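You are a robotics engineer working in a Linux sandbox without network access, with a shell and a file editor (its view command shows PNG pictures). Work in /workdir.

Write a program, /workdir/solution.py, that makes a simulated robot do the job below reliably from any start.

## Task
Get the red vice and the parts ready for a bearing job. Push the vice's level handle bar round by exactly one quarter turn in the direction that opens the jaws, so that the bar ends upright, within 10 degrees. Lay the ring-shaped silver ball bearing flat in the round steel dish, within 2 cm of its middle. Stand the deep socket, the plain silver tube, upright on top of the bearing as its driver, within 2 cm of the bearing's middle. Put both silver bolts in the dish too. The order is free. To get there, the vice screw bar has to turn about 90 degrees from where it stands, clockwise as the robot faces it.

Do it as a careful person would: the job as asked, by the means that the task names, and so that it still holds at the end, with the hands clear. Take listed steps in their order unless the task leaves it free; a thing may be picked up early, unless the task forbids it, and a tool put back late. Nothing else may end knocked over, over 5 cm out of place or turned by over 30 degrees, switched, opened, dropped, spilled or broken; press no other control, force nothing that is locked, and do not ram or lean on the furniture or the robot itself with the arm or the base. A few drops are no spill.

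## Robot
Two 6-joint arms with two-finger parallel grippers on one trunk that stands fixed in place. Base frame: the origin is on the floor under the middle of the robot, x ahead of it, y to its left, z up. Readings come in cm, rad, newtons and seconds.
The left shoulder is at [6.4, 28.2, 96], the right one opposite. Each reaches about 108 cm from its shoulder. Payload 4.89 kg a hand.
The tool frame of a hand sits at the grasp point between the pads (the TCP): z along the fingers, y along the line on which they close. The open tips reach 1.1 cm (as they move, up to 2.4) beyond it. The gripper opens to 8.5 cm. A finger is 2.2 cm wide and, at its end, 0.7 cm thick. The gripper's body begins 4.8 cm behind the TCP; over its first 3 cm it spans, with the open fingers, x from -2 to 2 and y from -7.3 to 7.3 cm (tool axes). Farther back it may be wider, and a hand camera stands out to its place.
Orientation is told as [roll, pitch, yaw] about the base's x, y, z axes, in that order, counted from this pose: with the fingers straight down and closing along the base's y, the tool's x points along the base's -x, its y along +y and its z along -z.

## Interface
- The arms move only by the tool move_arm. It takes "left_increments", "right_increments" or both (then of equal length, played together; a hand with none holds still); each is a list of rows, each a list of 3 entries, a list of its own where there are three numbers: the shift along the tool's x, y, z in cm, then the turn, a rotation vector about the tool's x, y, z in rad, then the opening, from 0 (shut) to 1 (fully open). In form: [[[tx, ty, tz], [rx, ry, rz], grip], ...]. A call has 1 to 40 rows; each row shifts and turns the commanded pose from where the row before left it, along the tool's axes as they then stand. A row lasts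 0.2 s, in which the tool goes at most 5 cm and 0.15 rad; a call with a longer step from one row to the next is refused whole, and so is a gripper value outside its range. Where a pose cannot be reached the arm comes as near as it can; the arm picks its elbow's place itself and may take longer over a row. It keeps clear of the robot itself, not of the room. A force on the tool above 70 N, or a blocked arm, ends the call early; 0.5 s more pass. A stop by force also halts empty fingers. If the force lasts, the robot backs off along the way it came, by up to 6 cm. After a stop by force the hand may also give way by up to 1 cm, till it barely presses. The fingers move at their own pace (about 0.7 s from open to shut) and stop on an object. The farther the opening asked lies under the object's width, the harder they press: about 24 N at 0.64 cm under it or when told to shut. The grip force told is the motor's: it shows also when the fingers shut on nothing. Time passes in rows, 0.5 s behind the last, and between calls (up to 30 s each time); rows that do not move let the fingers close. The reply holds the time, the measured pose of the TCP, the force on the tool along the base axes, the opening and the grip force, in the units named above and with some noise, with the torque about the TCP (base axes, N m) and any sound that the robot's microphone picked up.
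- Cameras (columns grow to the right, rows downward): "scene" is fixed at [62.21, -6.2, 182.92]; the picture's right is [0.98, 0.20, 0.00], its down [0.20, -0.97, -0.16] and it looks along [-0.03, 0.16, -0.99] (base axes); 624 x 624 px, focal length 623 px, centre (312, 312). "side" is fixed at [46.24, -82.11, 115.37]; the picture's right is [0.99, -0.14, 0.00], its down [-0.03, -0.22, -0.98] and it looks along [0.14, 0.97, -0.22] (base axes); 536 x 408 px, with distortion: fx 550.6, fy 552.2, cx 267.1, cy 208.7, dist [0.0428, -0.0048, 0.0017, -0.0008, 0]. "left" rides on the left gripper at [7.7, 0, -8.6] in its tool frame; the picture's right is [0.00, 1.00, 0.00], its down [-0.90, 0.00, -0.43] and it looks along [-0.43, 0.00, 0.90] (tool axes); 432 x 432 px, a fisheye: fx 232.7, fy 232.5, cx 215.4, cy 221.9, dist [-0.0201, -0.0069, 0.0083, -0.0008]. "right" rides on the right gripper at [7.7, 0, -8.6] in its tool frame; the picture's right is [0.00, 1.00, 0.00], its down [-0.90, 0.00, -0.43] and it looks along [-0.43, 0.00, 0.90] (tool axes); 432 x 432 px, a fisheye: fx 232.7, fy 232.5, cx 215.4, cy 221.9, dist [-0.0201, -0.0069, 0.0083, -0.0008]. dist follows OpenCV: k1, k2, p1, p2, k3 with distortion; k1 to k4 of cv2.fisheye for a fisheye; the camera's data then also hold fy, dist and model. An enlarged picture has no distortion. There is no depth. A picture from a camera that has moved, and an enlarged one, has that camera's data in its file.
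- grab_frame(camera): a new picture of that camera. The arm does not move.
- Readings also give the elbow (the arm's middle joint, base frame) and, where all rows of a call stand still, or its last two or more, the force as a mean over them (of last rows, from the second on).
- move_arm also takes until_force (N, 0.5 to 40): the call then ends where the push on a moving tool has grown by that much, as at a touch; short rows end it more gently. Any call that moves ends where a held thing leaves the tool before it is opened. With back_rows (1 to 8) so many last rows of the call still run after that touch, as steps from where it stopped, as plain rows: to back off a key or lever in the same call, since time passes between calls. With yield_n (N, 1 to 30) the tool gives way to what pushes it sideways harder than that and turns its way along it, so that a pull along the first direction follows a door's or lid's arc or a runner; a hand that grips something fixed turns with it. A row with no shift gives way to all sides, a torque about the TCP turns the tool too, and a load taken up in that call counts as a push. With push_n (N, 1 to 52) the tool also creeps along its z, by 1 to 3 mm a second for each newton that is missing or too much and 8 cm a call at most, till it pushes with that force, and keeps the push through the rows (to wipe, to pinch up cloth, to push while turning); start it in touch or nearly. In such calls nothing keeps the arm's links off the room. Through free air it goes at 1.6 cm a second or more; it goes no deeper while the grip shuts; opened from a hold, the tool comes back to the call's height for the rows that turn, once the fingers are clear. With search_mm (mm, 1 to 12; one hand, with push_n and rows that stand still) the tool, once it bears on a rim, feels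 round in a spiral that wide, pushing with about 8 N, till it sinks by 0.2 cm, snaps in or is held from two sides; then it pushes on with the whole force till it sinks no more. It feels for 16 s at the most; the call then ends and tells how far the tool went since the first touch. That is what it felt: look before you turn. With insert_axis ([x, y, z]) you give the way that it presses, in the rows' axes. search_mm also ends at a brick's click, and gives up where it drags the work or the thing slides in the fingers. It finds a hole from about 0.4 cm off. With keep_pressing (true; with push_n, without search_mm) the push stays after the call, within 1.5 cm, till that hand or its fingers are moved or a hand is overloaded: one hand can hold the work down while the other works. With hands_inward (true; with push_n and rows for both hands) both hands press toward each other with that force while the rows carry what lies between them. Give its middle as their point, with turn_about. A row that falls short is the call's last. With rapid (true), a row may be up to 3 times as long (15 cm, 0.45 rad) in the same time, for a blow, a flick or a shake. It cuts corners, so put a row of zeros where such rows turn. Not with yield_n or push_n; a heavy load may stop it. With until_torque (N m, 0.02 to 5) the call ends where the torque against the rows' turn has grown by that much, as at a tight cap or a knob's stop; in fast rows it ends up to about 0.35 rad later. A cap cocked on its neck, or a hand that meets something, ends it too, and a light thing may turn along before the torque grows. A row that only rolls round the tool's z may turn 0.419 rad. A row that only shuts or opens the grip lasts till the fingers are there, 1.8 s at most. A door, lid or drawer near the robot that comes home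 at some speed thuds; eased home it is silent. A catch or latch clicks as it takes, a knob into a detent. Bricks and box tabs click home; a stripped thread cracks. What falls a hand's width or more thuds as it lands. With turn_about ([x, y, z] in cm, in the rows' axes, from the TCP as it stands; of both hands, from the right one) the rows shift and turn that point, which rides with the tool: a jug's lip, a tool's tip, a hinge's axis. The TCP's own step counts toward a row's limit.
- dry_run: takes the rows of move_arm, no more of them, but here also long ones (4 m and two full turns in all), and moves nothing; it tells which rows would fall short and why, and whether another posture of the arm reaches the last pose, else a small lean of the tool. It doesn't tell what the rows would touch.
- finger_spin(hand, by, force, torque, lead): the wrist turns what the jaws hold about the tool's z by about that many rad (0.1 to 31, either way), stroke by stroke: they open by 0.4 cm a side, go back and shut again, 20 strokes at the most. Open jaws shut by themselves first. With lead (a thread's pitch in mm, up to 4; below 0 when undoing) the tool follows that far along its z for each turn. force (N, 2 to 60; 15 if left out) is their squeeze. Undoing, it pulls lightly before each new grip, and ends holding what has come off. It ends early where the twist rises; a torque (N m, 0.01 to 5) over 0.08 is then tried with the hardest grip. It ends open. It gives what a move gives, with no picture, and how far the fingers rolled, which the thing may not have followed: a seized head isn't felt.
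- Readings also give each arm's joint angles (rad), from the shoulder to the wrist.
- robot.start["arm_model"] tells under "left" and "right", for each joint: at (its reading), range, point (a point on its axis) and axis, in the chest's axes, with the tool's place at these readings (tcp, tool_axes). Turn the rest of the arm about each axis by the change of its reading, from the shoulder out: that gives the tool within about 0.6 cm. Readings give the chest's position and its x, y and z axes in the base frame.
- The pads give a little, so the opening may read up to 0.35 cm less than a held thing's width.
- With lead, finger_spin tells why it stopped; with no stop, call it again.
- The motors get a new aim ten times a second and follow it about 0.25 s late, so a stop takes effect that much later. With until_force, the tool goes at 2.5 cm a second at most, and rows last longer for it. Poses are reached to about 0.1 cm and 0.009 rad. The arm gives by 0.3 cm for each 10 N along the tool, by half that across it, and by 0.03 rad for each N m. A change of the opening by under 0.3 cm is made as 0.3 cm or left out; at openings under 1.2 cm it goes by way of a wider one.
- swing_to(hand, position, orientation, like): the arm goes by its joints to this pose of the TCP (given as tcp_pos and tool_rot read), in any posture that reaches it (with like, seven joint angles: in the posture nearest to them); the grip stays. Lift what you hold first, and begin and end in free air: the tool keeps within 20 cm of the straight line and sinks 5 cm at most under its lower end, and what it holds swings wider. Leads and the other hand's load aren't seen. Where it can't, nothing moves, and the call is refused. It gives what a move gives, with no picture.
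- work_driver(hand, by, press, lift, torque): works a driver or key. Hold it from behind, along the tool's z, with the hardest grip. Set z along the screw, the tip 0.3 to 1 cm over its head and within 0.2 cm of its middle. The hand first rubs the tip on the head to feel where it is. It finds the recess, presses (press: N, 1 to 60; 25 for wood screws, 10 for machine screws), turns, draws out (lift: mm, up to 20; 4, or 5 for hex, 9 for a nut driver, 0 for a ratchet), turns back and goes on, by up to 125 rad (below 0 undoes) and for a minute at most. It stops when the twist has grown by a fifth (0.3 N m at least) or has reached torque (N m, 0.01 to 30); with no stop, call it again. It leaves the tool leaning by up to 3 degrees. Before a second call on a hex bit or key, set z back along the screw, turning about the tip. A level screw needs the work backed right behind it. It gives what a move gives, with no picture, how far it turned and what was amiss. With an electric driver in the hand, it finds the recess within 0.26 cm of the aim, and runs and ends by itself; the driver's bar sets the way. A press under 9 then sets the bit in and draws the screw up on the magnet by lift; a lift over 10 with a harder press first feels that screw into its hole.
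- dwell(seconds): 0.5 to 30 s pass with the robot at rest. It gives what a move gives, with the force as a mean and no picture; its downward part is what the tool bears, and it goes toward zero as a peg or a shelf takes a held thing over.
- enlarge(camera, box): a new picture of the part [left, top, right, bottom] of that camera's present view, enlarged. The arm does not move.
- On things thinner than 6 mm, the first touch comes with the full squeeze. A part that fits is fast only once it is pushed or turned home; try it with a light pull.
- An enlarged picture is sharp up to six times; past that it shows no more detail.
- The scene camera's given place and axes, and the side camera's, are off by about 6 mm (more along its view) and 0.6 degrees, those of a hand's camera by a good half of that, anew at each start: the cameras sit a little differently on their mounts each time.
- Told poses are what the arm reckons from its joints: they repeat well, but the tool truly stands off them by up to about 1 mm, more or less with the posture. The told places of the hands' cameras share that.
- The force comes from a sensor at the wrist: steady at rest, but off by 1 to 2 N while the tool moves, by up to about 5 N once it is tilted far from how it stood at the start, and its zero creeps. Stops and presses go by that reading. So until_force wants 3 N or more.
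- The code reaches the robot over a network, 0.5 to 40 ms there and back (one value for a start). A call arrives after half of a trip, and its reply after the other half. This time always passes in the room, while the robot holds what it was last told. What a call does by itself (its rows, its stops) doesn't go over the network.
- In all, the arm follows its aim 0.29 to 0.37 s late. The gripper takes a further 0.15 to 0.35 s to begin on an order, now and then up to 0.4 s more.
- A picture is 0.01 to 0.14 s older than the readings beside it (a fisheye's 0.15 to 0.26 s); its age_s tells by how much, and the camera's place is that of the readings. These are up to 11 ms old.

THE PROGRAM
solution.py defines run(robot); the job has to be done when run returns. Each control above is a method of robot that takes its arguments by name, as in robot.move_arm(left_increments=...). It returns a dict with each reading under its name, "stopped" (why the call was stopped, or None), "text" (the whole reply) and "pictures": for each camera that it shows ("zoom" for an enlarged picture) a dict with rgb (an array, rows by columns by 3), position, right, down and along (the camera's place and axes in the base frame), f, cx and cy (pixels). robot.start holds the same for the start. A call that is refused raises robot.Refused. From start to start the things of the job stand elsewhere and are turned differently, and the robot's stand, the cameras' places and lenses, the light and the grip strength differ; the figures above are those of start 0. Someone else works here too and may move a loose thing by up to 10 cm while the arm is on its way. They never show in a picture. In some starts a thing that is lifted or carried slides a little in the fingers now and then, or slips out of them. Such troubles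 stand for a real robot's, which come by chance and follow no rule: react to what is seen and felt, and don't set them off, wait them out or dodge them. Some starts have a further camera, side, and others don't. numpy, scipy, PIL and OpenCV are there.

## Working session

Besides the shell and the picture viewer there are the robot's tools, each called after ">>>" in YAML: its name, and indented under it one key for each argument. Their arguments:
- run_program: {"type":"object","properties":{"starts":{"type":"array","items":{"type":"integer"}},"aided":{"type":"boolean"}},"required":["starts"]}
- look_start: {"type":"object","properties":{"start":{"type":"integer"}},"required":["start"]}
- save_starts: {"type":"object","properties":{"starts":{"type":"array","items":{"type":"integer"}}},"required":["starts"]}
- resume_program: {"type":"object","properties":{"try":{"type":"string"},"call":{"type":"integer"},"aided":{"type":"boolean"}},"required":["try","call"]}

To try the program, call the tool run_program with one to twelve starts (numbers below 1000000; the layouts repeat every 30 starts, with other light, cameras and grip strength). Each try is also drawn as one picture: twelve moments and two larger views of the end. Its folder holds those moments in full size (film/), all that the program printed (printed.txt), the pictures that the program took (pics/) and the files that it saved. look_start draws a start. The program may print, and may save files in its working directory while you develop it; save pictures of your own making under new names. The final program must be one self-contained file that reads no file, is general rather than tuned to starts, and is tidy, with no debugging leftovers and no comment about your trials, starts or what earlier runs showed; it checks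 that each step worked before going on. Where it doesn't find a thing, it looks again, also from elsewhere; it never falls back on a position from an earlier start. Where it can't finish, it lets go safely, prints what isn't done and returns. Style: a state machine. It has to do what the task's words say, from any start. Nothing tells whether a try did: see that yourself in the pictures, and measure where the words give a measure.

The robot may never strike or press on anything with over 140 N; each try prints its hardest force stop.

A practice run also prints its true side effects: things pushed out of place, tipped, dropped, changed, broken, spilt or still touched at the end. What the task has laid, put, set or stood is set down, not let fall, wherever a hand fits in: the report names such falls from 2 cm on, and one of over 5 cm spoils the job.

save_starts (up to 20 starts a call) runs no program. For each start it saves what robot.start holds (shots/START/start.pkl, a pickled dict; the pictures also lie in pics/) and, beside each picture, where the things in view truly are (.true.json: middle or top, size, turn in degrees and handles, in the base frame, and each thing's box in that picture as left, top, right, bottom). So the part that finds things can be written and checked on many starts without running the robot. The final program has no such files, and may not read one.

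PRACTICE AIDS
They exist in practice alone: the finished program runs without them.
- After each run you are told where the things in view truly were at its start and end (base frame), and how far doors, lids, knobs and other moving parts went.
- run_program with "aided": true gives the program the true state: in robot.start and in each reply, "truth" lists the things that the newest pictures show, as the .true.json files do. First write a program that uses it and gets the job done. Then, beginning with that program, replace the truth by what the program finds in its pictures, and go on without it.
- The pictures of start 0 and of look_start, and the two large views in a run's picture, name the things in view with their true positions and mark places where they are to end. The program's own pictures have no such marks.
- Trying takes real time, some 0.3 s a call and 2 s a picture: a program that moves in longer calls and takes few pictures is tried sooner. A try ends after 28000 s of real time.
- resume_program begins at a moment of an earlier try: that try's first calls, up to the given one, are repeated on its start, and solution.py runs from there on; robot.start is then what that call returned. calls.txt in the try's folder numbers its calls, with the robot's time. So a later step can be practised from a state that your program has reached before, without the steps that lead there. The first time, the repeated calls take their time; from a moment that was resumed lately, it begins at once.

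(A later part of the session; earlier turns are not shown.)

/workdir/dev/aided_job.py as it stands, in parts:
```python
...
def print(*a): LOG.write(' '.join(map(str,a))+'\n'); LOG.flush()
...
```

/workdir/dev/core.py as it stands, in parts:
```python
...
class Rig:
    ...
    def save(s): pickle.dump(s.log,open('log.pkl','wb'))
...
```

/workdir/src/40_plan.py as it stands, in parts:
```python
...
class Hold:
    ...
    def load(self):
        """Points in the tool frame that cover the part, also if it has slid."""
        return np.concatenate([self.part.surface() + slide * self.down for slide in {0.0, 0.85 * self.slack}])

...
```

```bash
cd /workdir; cat src/60_job.py
```

```text
# ---------------------------------------------------------------------------------------------
# The job

WORK_AREA = np.array([85.0, 2.0, 80.0]), (30, 42)  # where the cameras look for a bench: middle, half sides
LOOKOUTS = [[66, 26, 114, 0, -0.4, 0], [78, 14, 112, 0, -0.2, -1.4],  # poses of the left hand, mirrored for the right
            [76, 12, 112, 0, -0.5, 1.4], [70, 42, 117, 0, -0.4, 0]]
BAR_LEVER, BAR_PITCH = 6.0, np.radians(-65)  # the shut fingers push this far from the hub, leaning so
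MOST_MOVES = 30


class Job:
    """The state machine. Each state is a method that returns the next state, or None at the end."""

    def __init__(self, robot):
        self.robot, self.world = robot, World()
        link = Link(robot)
        self.arms = [Arm(link, "left"), Arm(link, "right")]
        self.eyes, self.planner = Eyes(robot, self.arms, self.world), Planner(self.world, self.arms)
        self.calibration, self.shots, self.marks = None, [], None
        self.bench_felt = self.bar_upright = self.holding = False
        self.move, self.misses, self.tries = None, [], Counter()
        self.placed = set()  # kinds of part that were set down in the dish: what fell into it may lean on something

    def run(self):
        state = self.calibrate
        while state:
            try:
                state = state()
            except Exception as error:  # a refused call or anything unforeseen: still let go safely and report
                print(f"Stopped in state {state.__name__}: {error!r}")
                state = self.finish if self.may_try("error", 1) else None

    def may_try(self, step, times):
        self.tries[step] += 1
        return self.tries[step] <= times

    # Moving about

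    def go(self, arm, goal, load=None):
        """Take the hand to a pose by a clear way. Returns why it didn't get there, or None."""
        way = self.planner.route(arm, arm.pose, goal, round(arm.width, 1), load)
        return "no way" if way is None else arm.move(*way, step=4.0 if load is None else 2.5)

    def park(self):
        """Take both hands up and out of the scene camera's way."""
        for arm in self.arms:
            if np.allclose(arm.pose, arm.park, atol=0.5):
                continue
            if self.world.clutter is None or self.go(arm, arm.park):
                raised = arm.pose
                raised[2] = max(raised[2], arm.park[2])
                arm.move(raised)
                arm.move(arm.park)

    def viewpoints(self):
        """The names of cameras that stand ready to look at the bench: the scene's, then each hand's at its lookouts."""
        self.park()
        yield "scene"
        for arm in self.arms:
            arm.open_to(FULL_OPENING)
            for pose in LOOKOUTS:
                if not arm.move(np.multiply(pose, [1, arm.side, 1, 1, 1, arm.side])):
                    yield arm.name
            self.park()

    # States: getting to know the bench

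    def calibrate(self):
        """Look at the bench with every camera and bring the cameras into agreement."""
        self.shots = [(camera, self.eyes.grab(camera)) for camera in self.viewpoints()]
        centre, half = WORK_AREA
        zooms = [self.eyes.zoom("scene", centre + [x, y, 0], 15) for x in (-14, 10) for y in (-24, 0, 24)]
        shots = self.shots[1:] + [("scene", view.picture) for view in zooms if view]
        self.calibration = Calibration(shots, centre, half)
        if self.calibration.pairs and self.adopt_calibration(None):
            return self.find_vice
        return self.calibrate if self.may_try("calibrate", 2) else self.finish

    def adopt_calibration(self, height):
        self.marks = self.calibration.solve(height)
        if len(self.marks) < 200:
            return False
        self.eyes.fixes = {camera: self.calibration.fix(camera) for camera in Calibration.CAMERAS}
        self.world.bench = self.calibration.height
        self.world.outline = cv2.convexHull(self.marks[:, :2].astype(np.float32))[:, 0]
        return True

    def find_vice(self):
        """Find the vice and the dish, and map whatever else stands on the bench."""
        world = self.world
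        overview = Overview([self.eyes.view_of(*shot) for shot in self.shots], self.marks)
        red = overview.red_middle()
        world.vice = None if red is None else self.first_found(lambda camera: self.eyes.vice_near(camera, red))
        world.dish = self.first_found(self.eyes.find_dish)
        if world.vice is None or world.dish is None:
            return self.calibrate if self.may_try("calibrate", 2) else self.finish
        if world.clutter is None:
            world.clutter = overview.clutter(world)
        return self.turn_bar if self.bench_felt else self.survey

    def first_found(self, look):
        return next((found for found in map(look, self.viewpoints()) if found is not None), None)

    def feel_bench(self):
        """Touch a free place of the bench lightly: that tells its height better than the pictures do."""
        arm = self.planner.dish_arm()
        places, _ = self.planner.free_places([arm], 12, self.marks.mean(0))
        poses = np.c_[places + tip_reach(0) * UP, np.zeros((len(places), 2)), heading_of(places - arm.base)]
        costs = self.planner.costs(arm, poses, 0)
        if not np.isfinite(costs).any() or not self.may_try("feel", 3):
            return self.finish
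        pose = poses[np.argmin(costs + 0.1 * np.arange(len(poses)))]
        arm.open_to(0)
        touched = not self.go(arm, moved(pose, HOVER * UP)) and self.lower(arm, pose, 1.5, 1.5)
        height = arm.pose[2] - tip_reach(0)
        arm.move(moved(arm.pose, HOVER * UP))
        if not touched or abs(height - self.world.bench) > 1.0 or not self.adopt_calibration(height):
            self.planner.failures.append(pose)
            return self.survey
        self.bench_felt = True
        return self.find_vice

    def lower(self, arm, pose, above, below):
        """Go down, slowly from a little above the pose to a little below it. Returns whether the tool met something."""
        stopped = (arm.move(moved(pose, above * UP), step=0.5, touch=5)
                   or arm.move(moved(pose, -below * UP), step=0.1, touch=4))
        return stopped is not None and "force" in stopped

    # States: the vice

    def bar_pose(self, angle, push, back=0.0, off=0.0):
        """The shut fingers against the bar's right or lower half, to push it clockwise (1) or back (-1)."""
        vice = self.world.vice
        pose = np.array([0, 0, 0, 0, BAR_PITCH, vice.heading])
        point = vice.bar_point(angle, -BAR_LEVER, push * (BAR_RADIUS + 1.2 + off))
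        return moved(pose, point + axes_of(pose)[:, 2] * (1.4 - tip_reach(0) - back))

    def turn_bar(self):
        """Look at the bar from the front, and push it round by what it lacks of upright."""
        arm, vice = self.arms[0], self.world.vice
        shift = 2 * (self.tries["bar"] % 3 - 1) * level(vice.heading + np.pi / 2) * (self.tries["bar"] > 1)
        lookout = np.r_[vice.centre - 10 * level(vice.heading) + 9 * UP + shift, 0, -0.9, vice.heading]
        if np.linalg.norm(arm.pose[:3] - lookout[:3]) > 25:
            self.park()
            self.go(arm, moved(lookout, 10 * UP))
        arm.move(lookout)
        arm.open_to(FULL_OPENING)
        seen = self.eyes.bar_seen(arm.name)
        self.bar_upright = seen is not None and abs(seen.angle - np.pi / 2) < np.radians(4.5)
        if self.bar_upright or not self.may_try("bar", 5):
            arm.move(moved(lookout, 10 * UP))
            return self.survey
        if seen is not None:
            start, end, push = seen.angle, np.pi / 2, np.sign(np.pi / 2 - seen.angle)
            arm.open_to(0)
            stopped = (arm.move(self.bar_pose(start, push, 4, 2))
                       or arm.move(self.bar_pose(start, push, 0, 1.5), step=0.5, touch=10))
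            if not stopped:
                arm.move(*[self.bar_pose(angle, push) for angle in np.linspace(start, end, 13)], step=0.5, touch=35)
                reached = np.clip(self.finger_angle(arm, push), min(start, end), max(start, end))
                arm.move(self.bar_pose(reached, push, 0, 1.5), step=1)
            arm.move(moved(arm.pose, -4 * axes_of(arm.pose)[:, 2]), step=2)
        return self.turn_bar

    def finger_angle(self, arm, push):
        """The angle of the bar that the fingers would touch where they are."""
        angles = np.radians(np.arange(-30, 150))
        return min(angles, key=lambda angle: np.linalg.norm(self.bar_pose(angle, push)[:3] - arm.pose[:3]))

    # States: the parts

    def survey(self):
        """Find the dish and every part afresh, with more cameras as long as something is missing."""
        world = self.world
        self.park()
        known, world.parts, dish = world.parts, [], None
        for camera in self.viewpoints():
            dish = self.eyes.find_dish(camera) if dish is None else dish
            if dish is not None:
                world.dish = dish
                self.eyes.find_missing(camera, known)
                if not world.missing():
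                    break
        if dish is None:
            return self.survey if self.may_try("dish", 1) else self.finish
        return self.choose if self.bench_felt else self.feel_bench

    def bearing_laid(self):
        world, bearing = self.world, self.world.first("bearing")
        return ("bearing" in self.placed and bearing is not None and apart(bearing.centre, world.dish) < 1.5
                and all(bolt.distance(bearing.centre) > BEARING_RADIUS - 0.5 for bolt in world.of_kind("bolt")))

    def socket_stood(self):
        socket = self.world.first("socket")
        return ("socket" in self.placed and self.bearing_laid() and socket is not None and not socket.lying
                and apart(socket.centre, self.world.first("bearing").centre) < 1.3)

    def waiting(self):
        """The bolts and the bearing, as far as they aren't in their places. A bolt must leave the bearing room."""
        world, laid = self.world, self.bearing_laid()
        middle = world.ground(world.dish) + BEARING_HEIGHT / 2 * UP
        bolts = [bolt for bolt in world.of_kind("bolt")
                 if not world.in_dish(bolt.centre) or (not laid and bolt.distance(middle) < BEARING_RADIUS + 0.1)]
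        return bolts if laid else bolts + world.of_kind("bearing")

    def moves(self):
        """The moves that would get the job on, the most useful first; None for each that can't be made."""
        world, planner, waiting = self.world, self.planner, self.waiting()
        sockets = [] if self.socket_stood() else world.of_kind("socket")
        strays = [socket for socket in sockets if world.in_dish(socket.centre) and (waiting or socket.fallen)]
        for parts, to_dish in ((strays, False), (waiting, True), (sockets * self.bearing_laid(), True)):
            yield from (planner.plan(other, False) for part in parts for other in self.crowding_parts(part))
            yield from (planner.plan(part, to_dish) for part in parts)
            for part in parts:
                yield from self.clearing_moves(part, to_dish)

    def crowding_parts(self, part):
        """The parts on the bench close beside this one, if it has been missed more often than they."""
        return [other for other in self.world.parts if other.distance(part.surface()).min() < 2
                and not self.world.in_dish(other.centre) and self.misses_at(other) < self.misses_at(part)]

    def clearing_moves(self, part, to_dish):
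        """Moves onto the bench of the parts that are in this one's way."""
        needed = self.world.of_kind("bearing") if part.kind == "socket" and to_dish else []
        others = [other for other in self.world.parts if other not in [part, *needed]]
        others.sort(key=lambda other: apart(other.centre, part.centre))
        for in_the_way in [[other] for other in others] + [others]:
            if self.planner.without(*in_the_way).plan(part, to_dish) and self.may_try("clear", 8):
                yield from (self.planner.plan(other, False) for other in in_the_way)

    def undone(self):
        """What the latest look at the bench doesn't show done."""
        world = self.world
        checks = {"the vice's bar upright": self.bar_upright,
                  "both bolts in the dish": sum(world.in_dish(bolt.centre) for bolt in world.of_kind("bolt")) == 2,
                  "the bearing in the middle of the dish": self.bearing_laid(),
                  "the socket upright on the bearing": self.socket_stood()}
        return [name for name, done in checks.items() if not done]

    def choose(self):
        """Pick the next move. If there is none though work remains, doubt the faint matches and look again."""
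        world = self.world
        self.move = next(filter(None, self.moves()), None)
        if self.move:
            return self.approach if self.may_try("move", MOST_MOVES) else self.finish
        if self.undone() and self.may_try("doubt", 2):
            self.eyes.mistakes += [part for part in world.parts if not (is_sure(part) or world.in_dish(part.centre))]
            return self.survey
        return self.finish

    def askew(self, part):
        """Whether it is a socket fallen in the dish: that may lie on the other parts, higher than it seems."""
        return part.fallen and self.world.in_dish(part.centre)

    def approach(self):
        """Bring the open fingers above the part and correct the grasp by a close look."""
        move, arm, part = self.move, self.move.arm, self.move.part
        if any(not np.allclose(other.pose, other.park, atol=0.5) for other in self.arms if other is not arm):
            self.park()
        arm.open_to(move.opening)
        if self.go(arm, moved(move.grasp, HOVER * UP)):
            self.planner.failures.append(move.grasp)
            return self.survey
        if self.askew(part):  # a slanting look would mislead
            return self.grasp
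        view = self.eyes.zoom(arm.name, part.centre, 6.5)
        seen = next(iter(find_parts(view, part, 2, expected=True)), None)
        if seen is None:  # trust the survey only if it has shown the part here again since a look failed
            return self.grasp if self.misses_at(part) else self.missed()
        turn = wrapped(heading_of(seen.axis) - heading_of(part.axis)) if part.lying else 0.0
        wrong_end = False
        if move.style is Style.STAND_UP and not part.mouth_seen:
            seen = with_mouth(view, seen)
            wrong_end = seen.axis @ level(move.grasp[5]) > 0
        self.world.parts[self.world.parts.index(part)] = seen
        if apart(seen.centre, part.centre) > 1.0 or abs(turn) > 0.2 or (wrong_end and self.may_try("mouth", 8)):
            return self.choose
        move.part = seen
        move.grasp = np.r_[seen.centre + Rotation.from_euler("z", turn).apply(move.grasp[:3] - part.centre),
                           move.grasp[3:] + [0, 0, turn]]
        move.hold = replace(move.hold, part=Hold.taken(seen, move.grasp, move.style).part)
        return self.grasp

    def grasp(self):
        """Go down round the part, shut the fingers and lift it."""
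        move, arm = self.move, self.move.arm
        arm.move(moved(move.grasp, HOVER * UP))
        arm.move(move.grasp, step=0.5, touch=6)
        if arm.pose[2] < move.grasp[2] + (1.3 if self.askew(move.part) else 0.35):
            arm.open_to(0)
            if abs(arm.width - move.hold.width) < 0.4:
                self.placed.discard(move.part.kind)
                self.world.parts.remove(move.part)
                self.holding = True
                arm.move(move.hold.lifted(move.grasp), step=1)
                return self.carry
            arm.open_to(move.opening)
        arm.move(moved(arm.pose, HOVER * UP), step=1.5)
        return self.missed()

    def misses_at(self, part):
        return sum(part.same_as(other) for other in self.misses)

    def missed(self):
        """The part wasn't where it had been seen. If that keeps happening at one place, the match there is false."""
        part = self.move.part
        self.planner.failures.append(self.move.grasp)
        self.misses.append(part)
        if self.misses_at(part) > 3:
            self.eyes.mistakes.append(part)
        return self.survey

    def still_held(self):
        self.holding = self.holding and self.move.arm.width > self.move.hold.width - 0.45
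        return self.holding

    def carry(self):
        """Carry the part low to above its place."""
        move = self.move
        stopped = self.still_held() and self.go(move.arm, move.hold.lifted(move.place), move.hold.load())
        if stopped:
            self.robot.dwell(seconds=1.0)
            move.arm.open_to(0)
        if not self.still_held():
            return self.recover
        if stopped:
            self.planner.failures.append(move.place)
            return self.replan
        return self.aim if move.to_dish else self.set_down

    def aim(self):
        """From above the dish, look where it and the bearing are now, and correct the set-down."""
        move, world = self.move, self.world
        view = self.eyes.zoom(move.arm.name, world.dish + 2 * UP, 9)
        dish = self.eyes.dish_near(view, world.dish, 1.5, 0.18)
        if dish is None:
            dish = self.eyes.dish_near(self.eyes.zoom(move.arm.name, world.dish + 2 * UP, 18), world.dish, 11, 0.25)
        if dish is None:
            move.to_dish = False
            return self.replan
        shift = dish - world.dish
        for part in world.parts:
            if world.in_dish(part.centre):
                part.centre = part.centre + shift
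        world.dish = dish
        if np.linalg.norm(shift) > 1.5:
            return self.replan
        if move.part.kind == "socket":
            bearing = world.first("bearing")
            seen = next(iter(find_parts(view, bearing, 1.0, expected=True)), bearing)
            shift = shift + seen.centre - bearing.centre
            bearing.centre = seen.centre
        move.place = moved(move.place, shift)
        return self.set_down

    def replan(self):
        """Find another place for the held part, on the bench if it doesn't work out in the dish."""
        move = self.move
        move.replans += 1
        move.to_dish = move.to_dish and move.replans <= 2
        if move.replans > 6:
            return self.finish
        move.place, _ = self.planner.set_down(move.arm, move.hold, move.to_dish, move.arm.pose)
        return self.replan if move.place is None else self.carry

    def set_down(self):
        """Lower the part till it touches, and let go if it does so at the right height."""
        move, arm = self.move, self.move.arm
        arm.move(np.r_[move.place[:2], arm.pose[2], move.place[3:]])
        touched = self.lower(arm, move.place, 1.2 + 0.8 * move.hold.slack, 0.9 if move.to_dish else 2.0)
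        if not touched:
            arm.open_to(0)
        if not self.still_held():
            return self.recover
        if not touched or arm.pose[2] > move.place[2] + max(1.6, move.hold.slack):
            self.planner.failures.append(move.place)
            arm.move(move.hold.lifted(move.place), step=1)
            move.to_dish = False
            return self.replan
        self.release()
        if move.to_dish:
            self.placed.add(move.part.kind)
        return self.survey

    def release(self):
        move, arm = self.move, self.move.arm
        self.world.parts.append(move.hold.part_at(arm.pose))
        arm.open_to(move.hold.width + RELEASE_PLAY)
        self.holding = False
        arm.move(moved(arm.pose, HOVER * UP), step=1)

    def recover(self):
        """The part has slipped out: get clear of it, and look for it under the hand first."""
        arm = self.move.arm
        self.world.parts.append(self.move.hold.part_at(arm.pose))
        arm.move(moved(arm.pose, HOVER * UP), step=1.5)
        return self.survey

    def finish(self):
        """Put down whatever is still held, clear the hands and tell what isn't done."""
        if self.holding:
            self.move.arm.move(moved(self.move.arm.pose, -30 * UP), step=0.3, touch=4)
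            self.release()
        self.park()
        undone = self.undone()
        print("Not done: " + "; ".join(undone) + "." if undone else "The job is done.")
        return None


def run(robot):
    Job(robot).run()
```

```bash
cd /workdir; ls shots/22 shots/22/pics; ls runs | tail -20; ls runs/022_start22 | head -20; cat dev/lib.py dev/env.py dev/trace.py dev/build.sh dev/ed.py dev/brief.py dev/strip.py dev/seq.py
```

```text
shots/22:
pics
start.pkl

shots/22/pics:
000_left.json
000_left.png
000_left.true.json
000_right.json
000_right.png
000_right.true.json
000_scene.json
000_scene.png
000_scene.true.json
000_side.json
000_side.png
000_side.true.json
021_start102
021_start103
021_start104
021_start105
021_start106
021_start107
021_start108
021_start109
021_start99
022_start20
022_start21
022_start22
022_start23
022_start24
022_start25
022_start26
022_start27
022_start28
022_start29
023_start28
calls.txt
film
film.png
pics
printed.txt
solution.py
import sys,glob,pickle,time,json,os
sys.path.insert(0,'dev')
from mont import mont
def load(*mods):
    g={}
    for m in mods:
        f=glob.glob(f'src/{m}_*.py')[0]; exec(compile(open(f).read(),f,'exec'),g)
    return g
import numpy as np
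KIND={'bolt':'bolt','deep socket':'socket','ball bearing race':'bearing','steel parts dish':'dish'}
def logs(pat,g):
    for d in sorted(sum([glob.glob('runs/'+p) for p in pat.split(',')],[])):
        if not os.path.exists(d+'/fix.pkl'): continue
        fix=pickle.load(open(d+'/fix.pkl','rb')); L=pickle.load(open(d+'/log.pkl','rb'))
        for i,l in enumerate(L):
            p=np.array(l['pic']['position']); r=l['read']
            if r is None: continue
            cam='scene' if p[2]>150 else min(('left','right'),key=lambda h:np.linalg.norm(p-r[h+'_tcp_pos']))
            if cam!='scene' and np.linalg.norm(p-r[cam+'_tcp_pos'])>13: cam='side'
            l['cam']=cam; l['i']=i; l['run']=d[5:]
            if cam!='side': l['view']=g['View'](l['pic'],fix[cam])
            l['things']=[dict(t,kind=KIND[t['name']]) for t in l['truth'] or [] if t['name'] in KIND]
        yield d[5:],[l for l in L if 'view' in l],fix
import sys; sys.path.insert(0,'dev')
from lib import *
import cv2
G=load('00','10','30','40','50','60'); globals().update(G)
class FakeArm(Arm):
    pose=None
def env(run,vy,dish,parts):
    W=pickle.load(open(f'runs/{run}/world.pkl','rb'))
    class R: start=pickle.load(open('shots/%d/start.pkl'%(int(run.split('start')[1])%30%20),'rb'))
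    link=Link(R); arms=[FakeArm(link,'left'),FakeArm(link,'right')]
    w=World(W['bench'],cv2.convexHull(W['marks'][:,:2].astype(np.float32))[:,0],Vice(np.array([54.8,vy,84.6]),0.),Clutter(*W['clutter']),np.r_[dish,W['bench']])
    for k,x,y,*h in parts: w.parts.append(Part.resting(k,w.ground(np.array([x,y,0.])),level(np.radians(h[0])) if h else UP))
    return w,arms,Planner(w,arms)
def why(arm,w,pose,opening,load=None,ignore=()):
    ok,links=arm.posture(pose[None]); shape=gripper_shape(opening)
    pts=np.r_[pose[:3]+shape[:,:3]@axes_of(pose).T,links[0]]; rad=np.r_[shape[:,3],np.full(links.shape[1],5.)]
    out=[]
    for name,f in [('vice',w.vice.distance),('clutter',w.clutter.distance),('dish',w.dish_distance)]+[(p.kind,p.distance) for p in w.parts if p not in ignore]:
        g=f(pts)-rad; i=g.argmin()
        if g[i]<1.5: out.append('%s %.2f@%s'%(name,g[i],np.round(shape[i,:3],1).tolist() if i<len(shape) else 'link%d'%(i-len(shape))))
    return ('' if ok[0] else 'UNREACH ')+'; '.join(out)
def show(m): return None if m is None else '%s %s %s -> %s cost %.1f'%(m.arm.name,'DISH' if m.to_dish else 'bench',np.round(m.grasp,2).tolist(),np.round(m.place,2).tolist(),m.cost)


# ---- development tracing ----
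import pickle, time, traceback
_LOG=open('log.txt','w'); _PICS=[]; _T0=time.process_time(); _STATE=['']
def _p(*a): _LOG.write(' '.join(map(str,a))+'\n'); _LOG.flush()
def _r(x): return np.round(np.array(x,float),2).tolist()
def _d(p):
    if p is None: return 'None'
    if isinstance(p,Part): return '%s%s h%d s%.2f'%(p.kind+'~'*int(p.lying and p.kind=='socket'),_r(p.centre),np.degrees(heading_of(p.axis)),p.score)
    if isinstance(p,Vice): return 'vice%s h%.1f a%.1f s%.2f'%(_r(p.centre),np.degrees(p.heading),np.degrees(p.angle),p.score)
    if isinstance(p,Dish): return 'dish%s s%.2f'%(_r(p.centre),p.score)
    return str(p)
def _truth(tr): return ' '.join('%s%s y%d t%d'%(t['name'][-6:],t['centre'],t['yaw'],t['tilt']) for t in tr or [] if t['name'] in('bolt','deep socket','ball bearing race','steel parts dish'))
class _Robot:
    def __init__(s,r): s.r=r; s.start=r.start; s.Refused=r.Refused; s.job=None; s.truth=None
    def __getattr__(s,name):
        def call(**kw):
            out=getattr(s.r,name)(**kw)
            if name in('grab_frame','enlarge'):
                s.truth=out.get('truth')
                _PICS.append(dict(name=_STATE[0]+'_'+kw['camera'],cam=kw['camera'],pic=list(out['pictures'].values())[0],truth=s.truth,fix=s.job.eyes.fixes[kw['camera']],read={k:v for k,v in s.job.arms[0].link.reading.items() if k not in('pictures','truth','text','arm_model')}))
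            if name=='move_arm' and 'out of reach' in out['text']: _p('    REACH',[l for l in out['text'].split('\n') if 'out of reach' in l][0][:200])
            if 'leant' in out['text']: _p('    LEANT',[l for l in out['text'].split('\n') if 'leant' in l][0][:200])
            return out
        return call
_move=Arm.move
def _mv(self,*goals,**kw):
    st=_move(self,*goals,**kw)
    if st: _p('    stop',self.name,st.replace('the force on the tool changed by as much as was asked','TOUCH')[:70],'err',_r(self.pose-goals[-1])[:3],'w',self.width,'F',_r(self.link.reading[self.name+'_force']))
    return st
Arm.move=_mv
_search=search
def search(view,guesses,half,count=1,fine=False,plane=np.eye(3)):
    f=_search(view,guesses,half,count,fine,plane)
    if fine or f[0].score>.15 and not isinstance(f[0],Part): _p('      pic%d'%(len(_PICS)-1),'fine' if fine else 'rough',_d(f[0]))
    return f
def _wrap(name):
    f=getattr(Job,name)
    def g(self):
        _STATE[0]=name
        try: nxt=f(self)
        except Exception: _p('    EXC',traceback.format_exc()); raise
        w=self.world; x=''
        if name=='calibrate' or name=='feel_bench': x='bench %.2f marks %d'%(w.bench,len(self.marks))
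        if name=='find_vice': x=_d(w.vice)+' dish %s'%_r(w.dish)
        if name=='survey': x='dish%s '%_r(w.dish[:2])+' '.join(map(_d,w.parts))
        if name in('choose','replan') and self.move: m=self.move; x='%s %s %s %s open %.1f -> %s cost %.1f'%(m.arm.name,_d(m.part),'DISH' if m.to_dish else 'bench',_r(m.grasp),m.opening,_r(m.place) if m.place is not None else None,m.cost)
        if name in('approach','aim'): x=_d(self.move.part)+' | truth '+_truth(self.robot.truth)
        if name=='grasp': x='w %.2f'%self.move.arm.width
        _p('%s>%s'%(name,getattr(nxt,'__name__',None)),'[%d cpu %d]'%(self.arms[0].link.reading['time_s'],time.process_time()-_T0),x)
        return nxt
    g.__name__=name; setattr(Job,name,g)
#INJECT
for _n in 'calibrate find_vice feel_bench turn_bar survey choose approach grasp carry aim replan set_down recover finish'.split(): _wrap(_n)
def run(robot):
    r=_Robot(robot); j=r.job=Job(r)
    try: j.run()
    finally:
        pickle.dump(_PICS,open('pics.pkl','wb')); w=j.world
        pickle.dump(dict(marks=j.marks,shots=j.shots,fixes=j.eyes.fixes,bench=w.bench,clutter=w.clutter and (w.clutter.corner,w.clutter.distances.astype(np.float32))),open('world.pkl','wb'))
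#!/bin/bash
# dev/build.sh [inject file]
cd /workdir
if [ -n "$1" ]; then python - "$1" <<'P'
import sys,glob
s=''.join(open(f).read() for f in sorted(glob.glob('src/*.py')))+open('dev/trace.py').read().replace('#INJECT',open(sys.argv[1]).read())
open('solution.py','w').write(s)
P
else cat src/*.py dev/trace.py > solution.py; fi
python -c "import ast;ast.parse(open('solution.py').read())" && echo built
def sub(f,a,b):
    import glob
    f=glob.glob('src/%s_*.py'%f)[0]
    s=open(f).read(); assert s.count(a)==1,(f,a,s.count(a)); open(f,'w').write(s.replace(a,b))
def between(f,a,b,new):
    import glob
    f=glob.glob('src/%s_*.py'%f)[0]
    s=open(f).read(); i=s.index(a); j=s.index(b,i) if b else len(s); open(f,'w').write(s[:i]+new+s[j:])
import sys,glob,re
for d in sorted(glob.glob('runs/'+sys.argv[1])):
    L=[l.rstrip() for l in open(d+'/log.txt') if not l.startswith(('      pic','      true'))]
    out=[]
    for l in L:
        if l.startswith('    stop'):
            if 'TOUCH' in l: out.append('T%s'%re.search(r'err \[.*?, .*?, (.*?)\]',l).group(1))
            else: out.append('<'+('slip' if 'held thing' in l else l[9:90])+'>')
        elif l.startswith('    '): out.append('<'+l[4:60]+'>')
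        else:
            st,nx=l.split()[0].split('>'); w=l.split()
            if st in('choose','replan') and nx!='finish': out.append('| %s%s %s %s %s'%('RE'*(st=='replan'),w[4][0],re.match(r'[a-z~]+',w[5]).group(),'DISH' if 'DISH' in l else 'bench',w[-1]))
            elif st in('calibrate','feel_bench'): out.append('%s(%s)'%(st[:4],w[5]))
            elif (st,nx) in(('approach','survey'),('approach','choose'),('grasp','survey'),('carry','replan'),('aim','replan'),('set_down','replan'),('set_down','recover'),('choose','finish'),('replan','finish'),('turn_bar','turn_bar'),('survey','survey')) or st=='finish': out.append(st+'>'+nx+(' '.join(w[1:4]) if st=='finish' else ''))
            elif st=='survey' and l.count(' s0.')!=4: out.append('MISSING')
    print(d[5:],' '.join(out)); print('   ',open(d+'/printed.txt').read().strip()[-300:])
import sys; sys.path.insert(0,'dev')
from lib import *
import cv2,re
from PIL import Image
r=sys.argv[1]; lo,hi=int(sys.argv[2]),int(sys.argv[3]); mode=sys.argv[4] if len(sys.argv)>4 else 'hand'
fs=sorted(glob.glob(f'runs/{r}/pics/*.png'),key=lambda f:int(os.path.basename(f).split('_')[0]))
ims=[];prev=None
for f in fs:
    n=int(os.path.basename(f).split('_')[0])
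    if not lo<=n<=hi: continue
    j=json.load(open(f[:-4]+'.json')); hand=j['position'][2]<150
    run=(prev[1]+1 if prev and prev[0]==hand else 0); prev=(hand,run)
    if mode=='all' or (hand and run<2) or (not hand and run==1):
        im=cv2.resize(np.array(Image.open(f).convert('RGB')),(230,230),interpolation=cv2.INTER_AREA); cv2.putText(im,str(n),(5,20),0,.6,(255,255,0),2); ims.append(im)
print(len(ims)); mont(ims[:28],'/tmp/c.png',7)
import sys; sys.path.insert(0,'dev')
from env import *
RUN={7:'013_start45',12:'013_start17',17:'012_start12'}
def sim(vy,dish,parts=None,seed=0,verbose=False,run=None,placed=()):
    rng=np.random.default_rng(seed)
    parts=parts or [('bolt',84,vy-24,rng.uniform(0,360)),('bolt',70,vy-30,rng.uniform(0,360)),('socket',92,vy-32),('bearing',79,vy-33)]
    w,arms,pl=env(run or RUN[vy],vy,dish,parts)
    solid=w.clutter.distances<0; solid[...,23:]=False; w.clutter.distances=ndimage.distance_transform_edt(~solid)-.5
    j=Job.__new__(Job); j.world,j.planner,j.arms,j.tries,j.placed=w,pl,arms,Counter(),set(placed); j.bar_upright=True; j.misses=[]; j.eyes=type("E",(),dict(mistakes=[]))(); out=[]; t0=time.time()
    while j.choose()==j.approach and len(out)<14:
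        m=j.move; out.append('%s%s%s%.0f'%(m.arm.name[0],m.part.kind[:2]+{'ACROSS':'','STAND_UP':'^','ENDWISE':'='}[m.style.name],'>' if m.to_dish else '_',m.cost))
        if verbose: print(m.part.kind,show(m),'|',why(m.arm,w,m.place,m.part.width+.8,ignore=[m.part]))
        p=m.hold.part_at(m.place); g=w.ground(p.centre)+np.r_[rng.normal(0,.15,2),0]
        j.placed.discard(p.kind)
        if m.to_dish: j.placed.add(p.kind)
        if p.kind=='socket' and m.to_dish: g[2]+=1.2
        w.parts[w.parts.index(m.part)]=Part.resting(p.kind,g,level(heading_of(p.axis)+rng.normal(0,.04)) if p.lying else UP)
    ok=j.socket_stood() and not j.waiting()
    return ('ok  ' if ok else 'FAIL')+' '+' '.join(out)+' %.0fs'%(time.time()-t0)
if __name__=='__main__':
    for vy,x,dy in eval(sys.argv[1]): print(vy,x,dy,sim(vy,[x,vy+dy],seed=x+int(dy),verbose=len(sys.argv)>2),flush=True)
```

```bash
cd /workdir; python - <<'E'
from PIL import Image
import glob
ims=[]
for s in (22,52,82,23,53,83):
    f=sorted(glob.glob(f'shots/{s}/pics/*scene.png'))[0]
    ims.append(Image.open(f).convert('RGB').resize((520,520)))
W=Image.new('RGB',(1560,1040))
for i,im in enumerate(ims): W.paste(im,((i%3)*520,(i//3)*520))
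W.save('/tmp/a.png')
E
```

```text
(no output)
```

View /tmp/a.png

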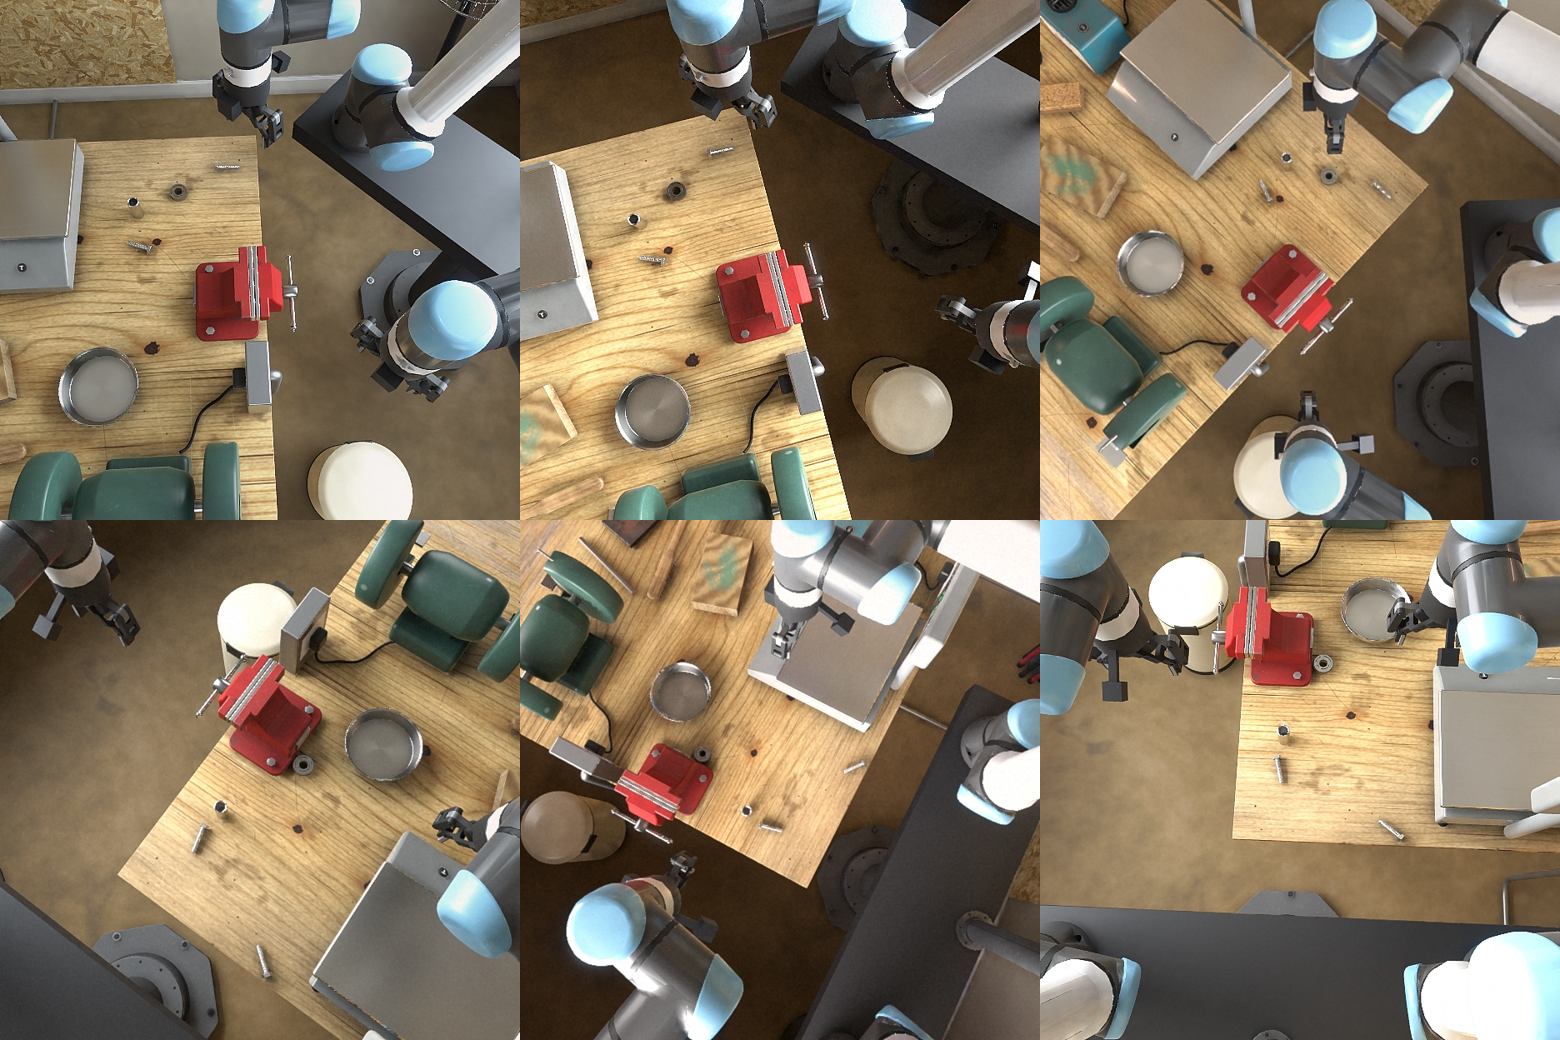

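```bash
cd /workdir; python - <<'E'
from PIL import Image
import glob,os
ims=[]
for s in (23,53,83,113,143,22):
    for c in ('side','right','left'):
        f=glob.glob(f'shots/{s}/pics/*{c}.png')
        if f: ims.append((s,c,Image.open(f[0]).convert('RGB')))
print([(s,c,im.size) for s,c,im in ims])
sel=[x for x in ims if x[1]!='left'][:9]
W=Image.new('RGB',(1608,1296))
for i,(s,c,im) in enumerate(sel): W.paste(im,((i%3)*536,(i//3)*432))
W.save('/tmp/a.png')
E
python - <<'E'
import json
for s in (23,22,0):
    seen={}
    import glob
    for f in glob.glob(f'/workdir/shots/{s}/pics/*.true.json'):
        t=json.load(open(f))
        for x in (t if isinstance(t,list) else t.get('things',[])): seen[(x['name'],tuple(x.get('centre',[])))]=x
    print(s)
    for x in seen.values(): print('  ',{k:v for k,v in x.items() if k!='box'})
E
```

```text
[(23, 'side', (536, 408)), (23, 'right', (432, 432)), (23, 'left', (432, 432)), (53, 'side', (536, 408)), (53, 'right', (432, 432)), (53, 'left', (432, 432)), (83, 'side', (536, 408)), (83, 'right', (432, 432)), (83, 'left', (432, 432)), (113, 'side', (536, 408)), (113, 'right', (432, 432)), (113, 'left', (432, 432)), (143, 'side', (536, 408)), (143, 'right', (432, 432)), (143, 'left', (432, 432)), (22, 'side', (536, 408)), (22, 'right', (432, 432)), (22, 'left', (432, 432))]
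23
   {'name': 'vice screw bar', 'centre': [72.0, 15.0, 84.6], 'handles': [[72.0, 15.2, 84.6]], 'moves': 'turns', 'axis': [0.0, -1.0, 0.0], 'pivot': [72.0, 13.4, 84.6], 'now': 0.0, 'shut_open': [0.0, 200.0]}
   {'name': 'ball bearing race', 'centre': [68.7, -6.9, 80.6], 'size': [4.0, 3.9, 1.2], 'yaw': -175.0, 'tilt': 0, 'foot_top_z': [80.0, 81.2]}
   {'name': 'steel parts dish', 'centre': [80.3, -17.6, 82.1], 'size': [15.0, 14.6, 4.2], 'yaw': -93.0, 'tilt': 0, 'foot_top_z': [80.0, 84.2]}
   {'name': 'deep socket', 'centre': [51.8, 0.6, 83.0], 'size': [2.5, 2.5, 6.0], 'yaw': -162.0, 'tilt': 0, 'foot_top_z': [80.0, 86.0]}
   {'name': 'bolt', 'centre': [33.9, -21.5, 80.9], 'size': [5.8, 2.0, 1.7], 'yaw': 51.0, 'tilt': 0, 'foot_top_z': [80.0, 81.7]}
   {'name': 'bolt', 'centre': [45.2, 1.4, 80.9], 'size': [5.8, 2.0, 1.7], 'yaw': -167.0, 'tilt': 0, 'foot_top_z': [80.0, 81.7]}
   {'name': 'shop scale tare button', 'centre': [64.9, -39.0, 86.4], 'handles': [[64.9, -39.0, 86.6]], 'moves': 'slides', 'axis': [-0.51, 0.0, -0.86], 'now': -0.0, 'shut_open': [0.0, 0.2]}
   {'name': 'shop scale', 'centre': [50.5, -45.0, 101.0], 'size': [32.0, 36.0, 42.0], 'yaw': 90.0, 'tilt': 0, 'foot_top_z': [80.0, 122.0]}
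   {'name': 'vice jaw', 'centre': [72.0, 7.6, 87.0], 'moves': 'slides', 'axis': [0.0, 1.0, 0.0], 'now': 0.0, 'shut_open': [0.0, 8.0]}
   {'name': 'charger power key', 'centre': [61.5, -70.2, 91.5], 'handles': [[61.5, -70.2, 91.6]], 'moves': 'slides', 'axis': [0.0, 0.0, -1.0], 'now': -0.0, 'shut_open': [0.0, 0.2]}
   {'name': 'pine block', 'centre': [87.0, -51.0, 81.7], 'size': [20.0, 12.0, 3.5], 'yaw': 106.0, 'tilt': 0, 'foot_top_z': [80.0, 83.5]}
   {'name': 'bench grinder plug', 'centre': [89.5, 5.2, 88.5], 'size': [3.6, 4.0, 4.3], 'yaw': 0.0, 'tilt': 90, 'foot_top_z': [86.5, 90.5]}
   {'name': 'sanding block', 'centre': [76.5, -69.0, 81.5], 'size': [11.0, 6.2, 3.0], 'yaw': 140.0, 'tilt': 0, 'foot_top_z': [80.0, 83.0]}
   {'name': 'battery charger', 'centre': [60.0, -75.0, 86.3], 'size': [17.0, 12.0, 12.6], 'yaw': 90.0, 'tilt': 0, 'foot_top_z': [80.0, 92.5]}
   {'name': 'charger fan', 'centre': [60.0, -78.8, 91.8], 'moves': 'turns', 'axis': [0.0, 0.0, 1.0], 'pivot': [60.0, -78.8, 91.8], 'now': -0.0, 'shut_open': [0.0, 360.0]}
22
   {'name': 'vice screw bar', 'centre': [50.9, -26.9, 84.6], 'handles': [[50.8, -26.7, 84.6]], 'moves': 'turns', 'axis': [0.71, -0.71, 0.0], 'pivot': [52.0, -28.0, 84.6], 'now': 0.0, 'shut_open': [0.0, 200.0]}
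   {'name': 'ball bearing race', 'centre': [48.9, -61.8, 80.6], 'size': [4.0, 3.9, 1.2], 'yaw': -136.0, 'tilt': 0, 'foot_top_z': [80.0, 81.2]}
   {'name': 'steel parts dish', 'centre': [89.6, -41.6, 82.1], 'size': [15.0, 14.6, 4.2], 'yaw': -148.0, 'tilt': 0, 'foot_top_z': [80.0, 84.2]}
   {'name': 'deep socket', 'centre': [58.7, -64.8, 83.0], 'size': [2.5, 2.5, 6.0], 'yaw': 19.0, 'tilt': 0, 'foot_top_z': [80.0, 86.0]}
   {'name': 'bolt', 'centre': [63.9, -58.7, 80.9], 'size': [5.8, 2.0, 1.7], 'yaw': -68.0, 'tilt': 0, 'foot_top_z': [80.0, 81.7]}
   {'name': 'bolt', 'centre': [36.7, -58.2, 80.9], 'size': [5.8, 2.0, 1.7], 'yaw': 133.0, 'tilt': 0, 'foot_top_z': [80.0, 81.7]}
   {'name': 'bench grinder plug', 'centre': [70.2, -21.5, 88.5], 'size': [3.6, 4.0, 4.3], 'yaw': 45.0, 'tilt': 90, 'foot_top_z': [86.5, 90.5]}
   {'name': 'vice jaw', 'centre': [56.2, -32.1, 87.0], 'moves': 'slides', 'axis': [-0.71, 0.71, 0.0], 'now': 0.0, 'shut_open': [0.0, 8.0]}
   {'name': 'bench grinder cord', 'centre': [77.9, -22.9, 81.2], 'corners': [[71.2, -22.6, 81.3], [87.7, -21.9, 82.0], [87.7, -21.9, 82.0], [71.1, -22.1, 84.1]], 'top_z': 85.5}
0
   {'name': 'vice screw bar', 'centre': [55.0, 12.0, 84.6], 'handles': [[54.8, 12.0, 84.6]], 'moves': 'turns', 'axis': [1.0, 0.0, 0.0], 'pivot': [56.6, 12.0, 84.6], 'now': 0.0, 'shut_open': [0.0, 200.0]}
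   {'name': 'ball bearing race', 'centre': [68.1, -7.2, 80.6], 'size': [4.0, 3.9, 1.2], 'yaw': 40.0, 'tilt': 0, 'foot_top_z': [80.0, 81.2]}
   {'name': 'steel parts dish', 'centre': [83.2, 12.7, 82.1], 'size': [15.0, 14.6, 4.2], 'yaw': 3.0, 'tilt': 0, 'foot_top_z': [80.0, 84.2]}
   {'name': 'deep socket', 'centre': [67.8, -16.7, 83.0], 'size': [2.5, 2.5, 6.0], 'yaw': -99.0, 'tilt': 0, 'foot_top_z': [80.0, 86.0]}
   {'name': 'bolt', 'centre': [83.9, -11.2, 80.9], 'size': [5.8, 2.0, 1.7], 'yaw': 125.0, 'tilt': 0, 'foot_top_z': [80.0, 81.7]}
   {'name': 'bolt', 'centre': [90.3, -2.1, 80.9], 'size': [5.8, 2.0, 1.7], 'yaw': 108.0, 'tilt': 0, 'foot_top_z': [80.0, 81.7]}
   {'name': 'bench grinder plug', 'centre': [64.9, 29.5, 88.5], 'size': [3.6, 4.0, 4.3], 'yaw': 90.0, 'tilt': 90, 'foot_top_z': [86.5, 90.5]}
   {'name': 'vice jaw', 'centre': [62.5, 12.0, 87.0], 'moves': 'slides', 'axis': [-1.0, 0.0, 0.0], 'now': 0.0, 'shut_open': [0.0, 8.0]}
   {'name': 'bench grinder cord', 'centre': [71.3, 33.9, 81.2], 'corners': [[66.4, 29.3, 81.3], [77.5, 41.5, 82.0], [77.5, 41.5, 82.0], [65.9, 29.6, 84.1]], 'top_z': 85.5}
   {'name': 'bench grinder wheels', 'centre': [83.0, 50.0, 92.5], 'moves': 'turns', 'axis': [-1.0, 0.0, 0.0], 'pivot': [83.0, 50.0, 92.5], 'now': 0.0, 'shut_open': [0.0, 180.0]}
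```

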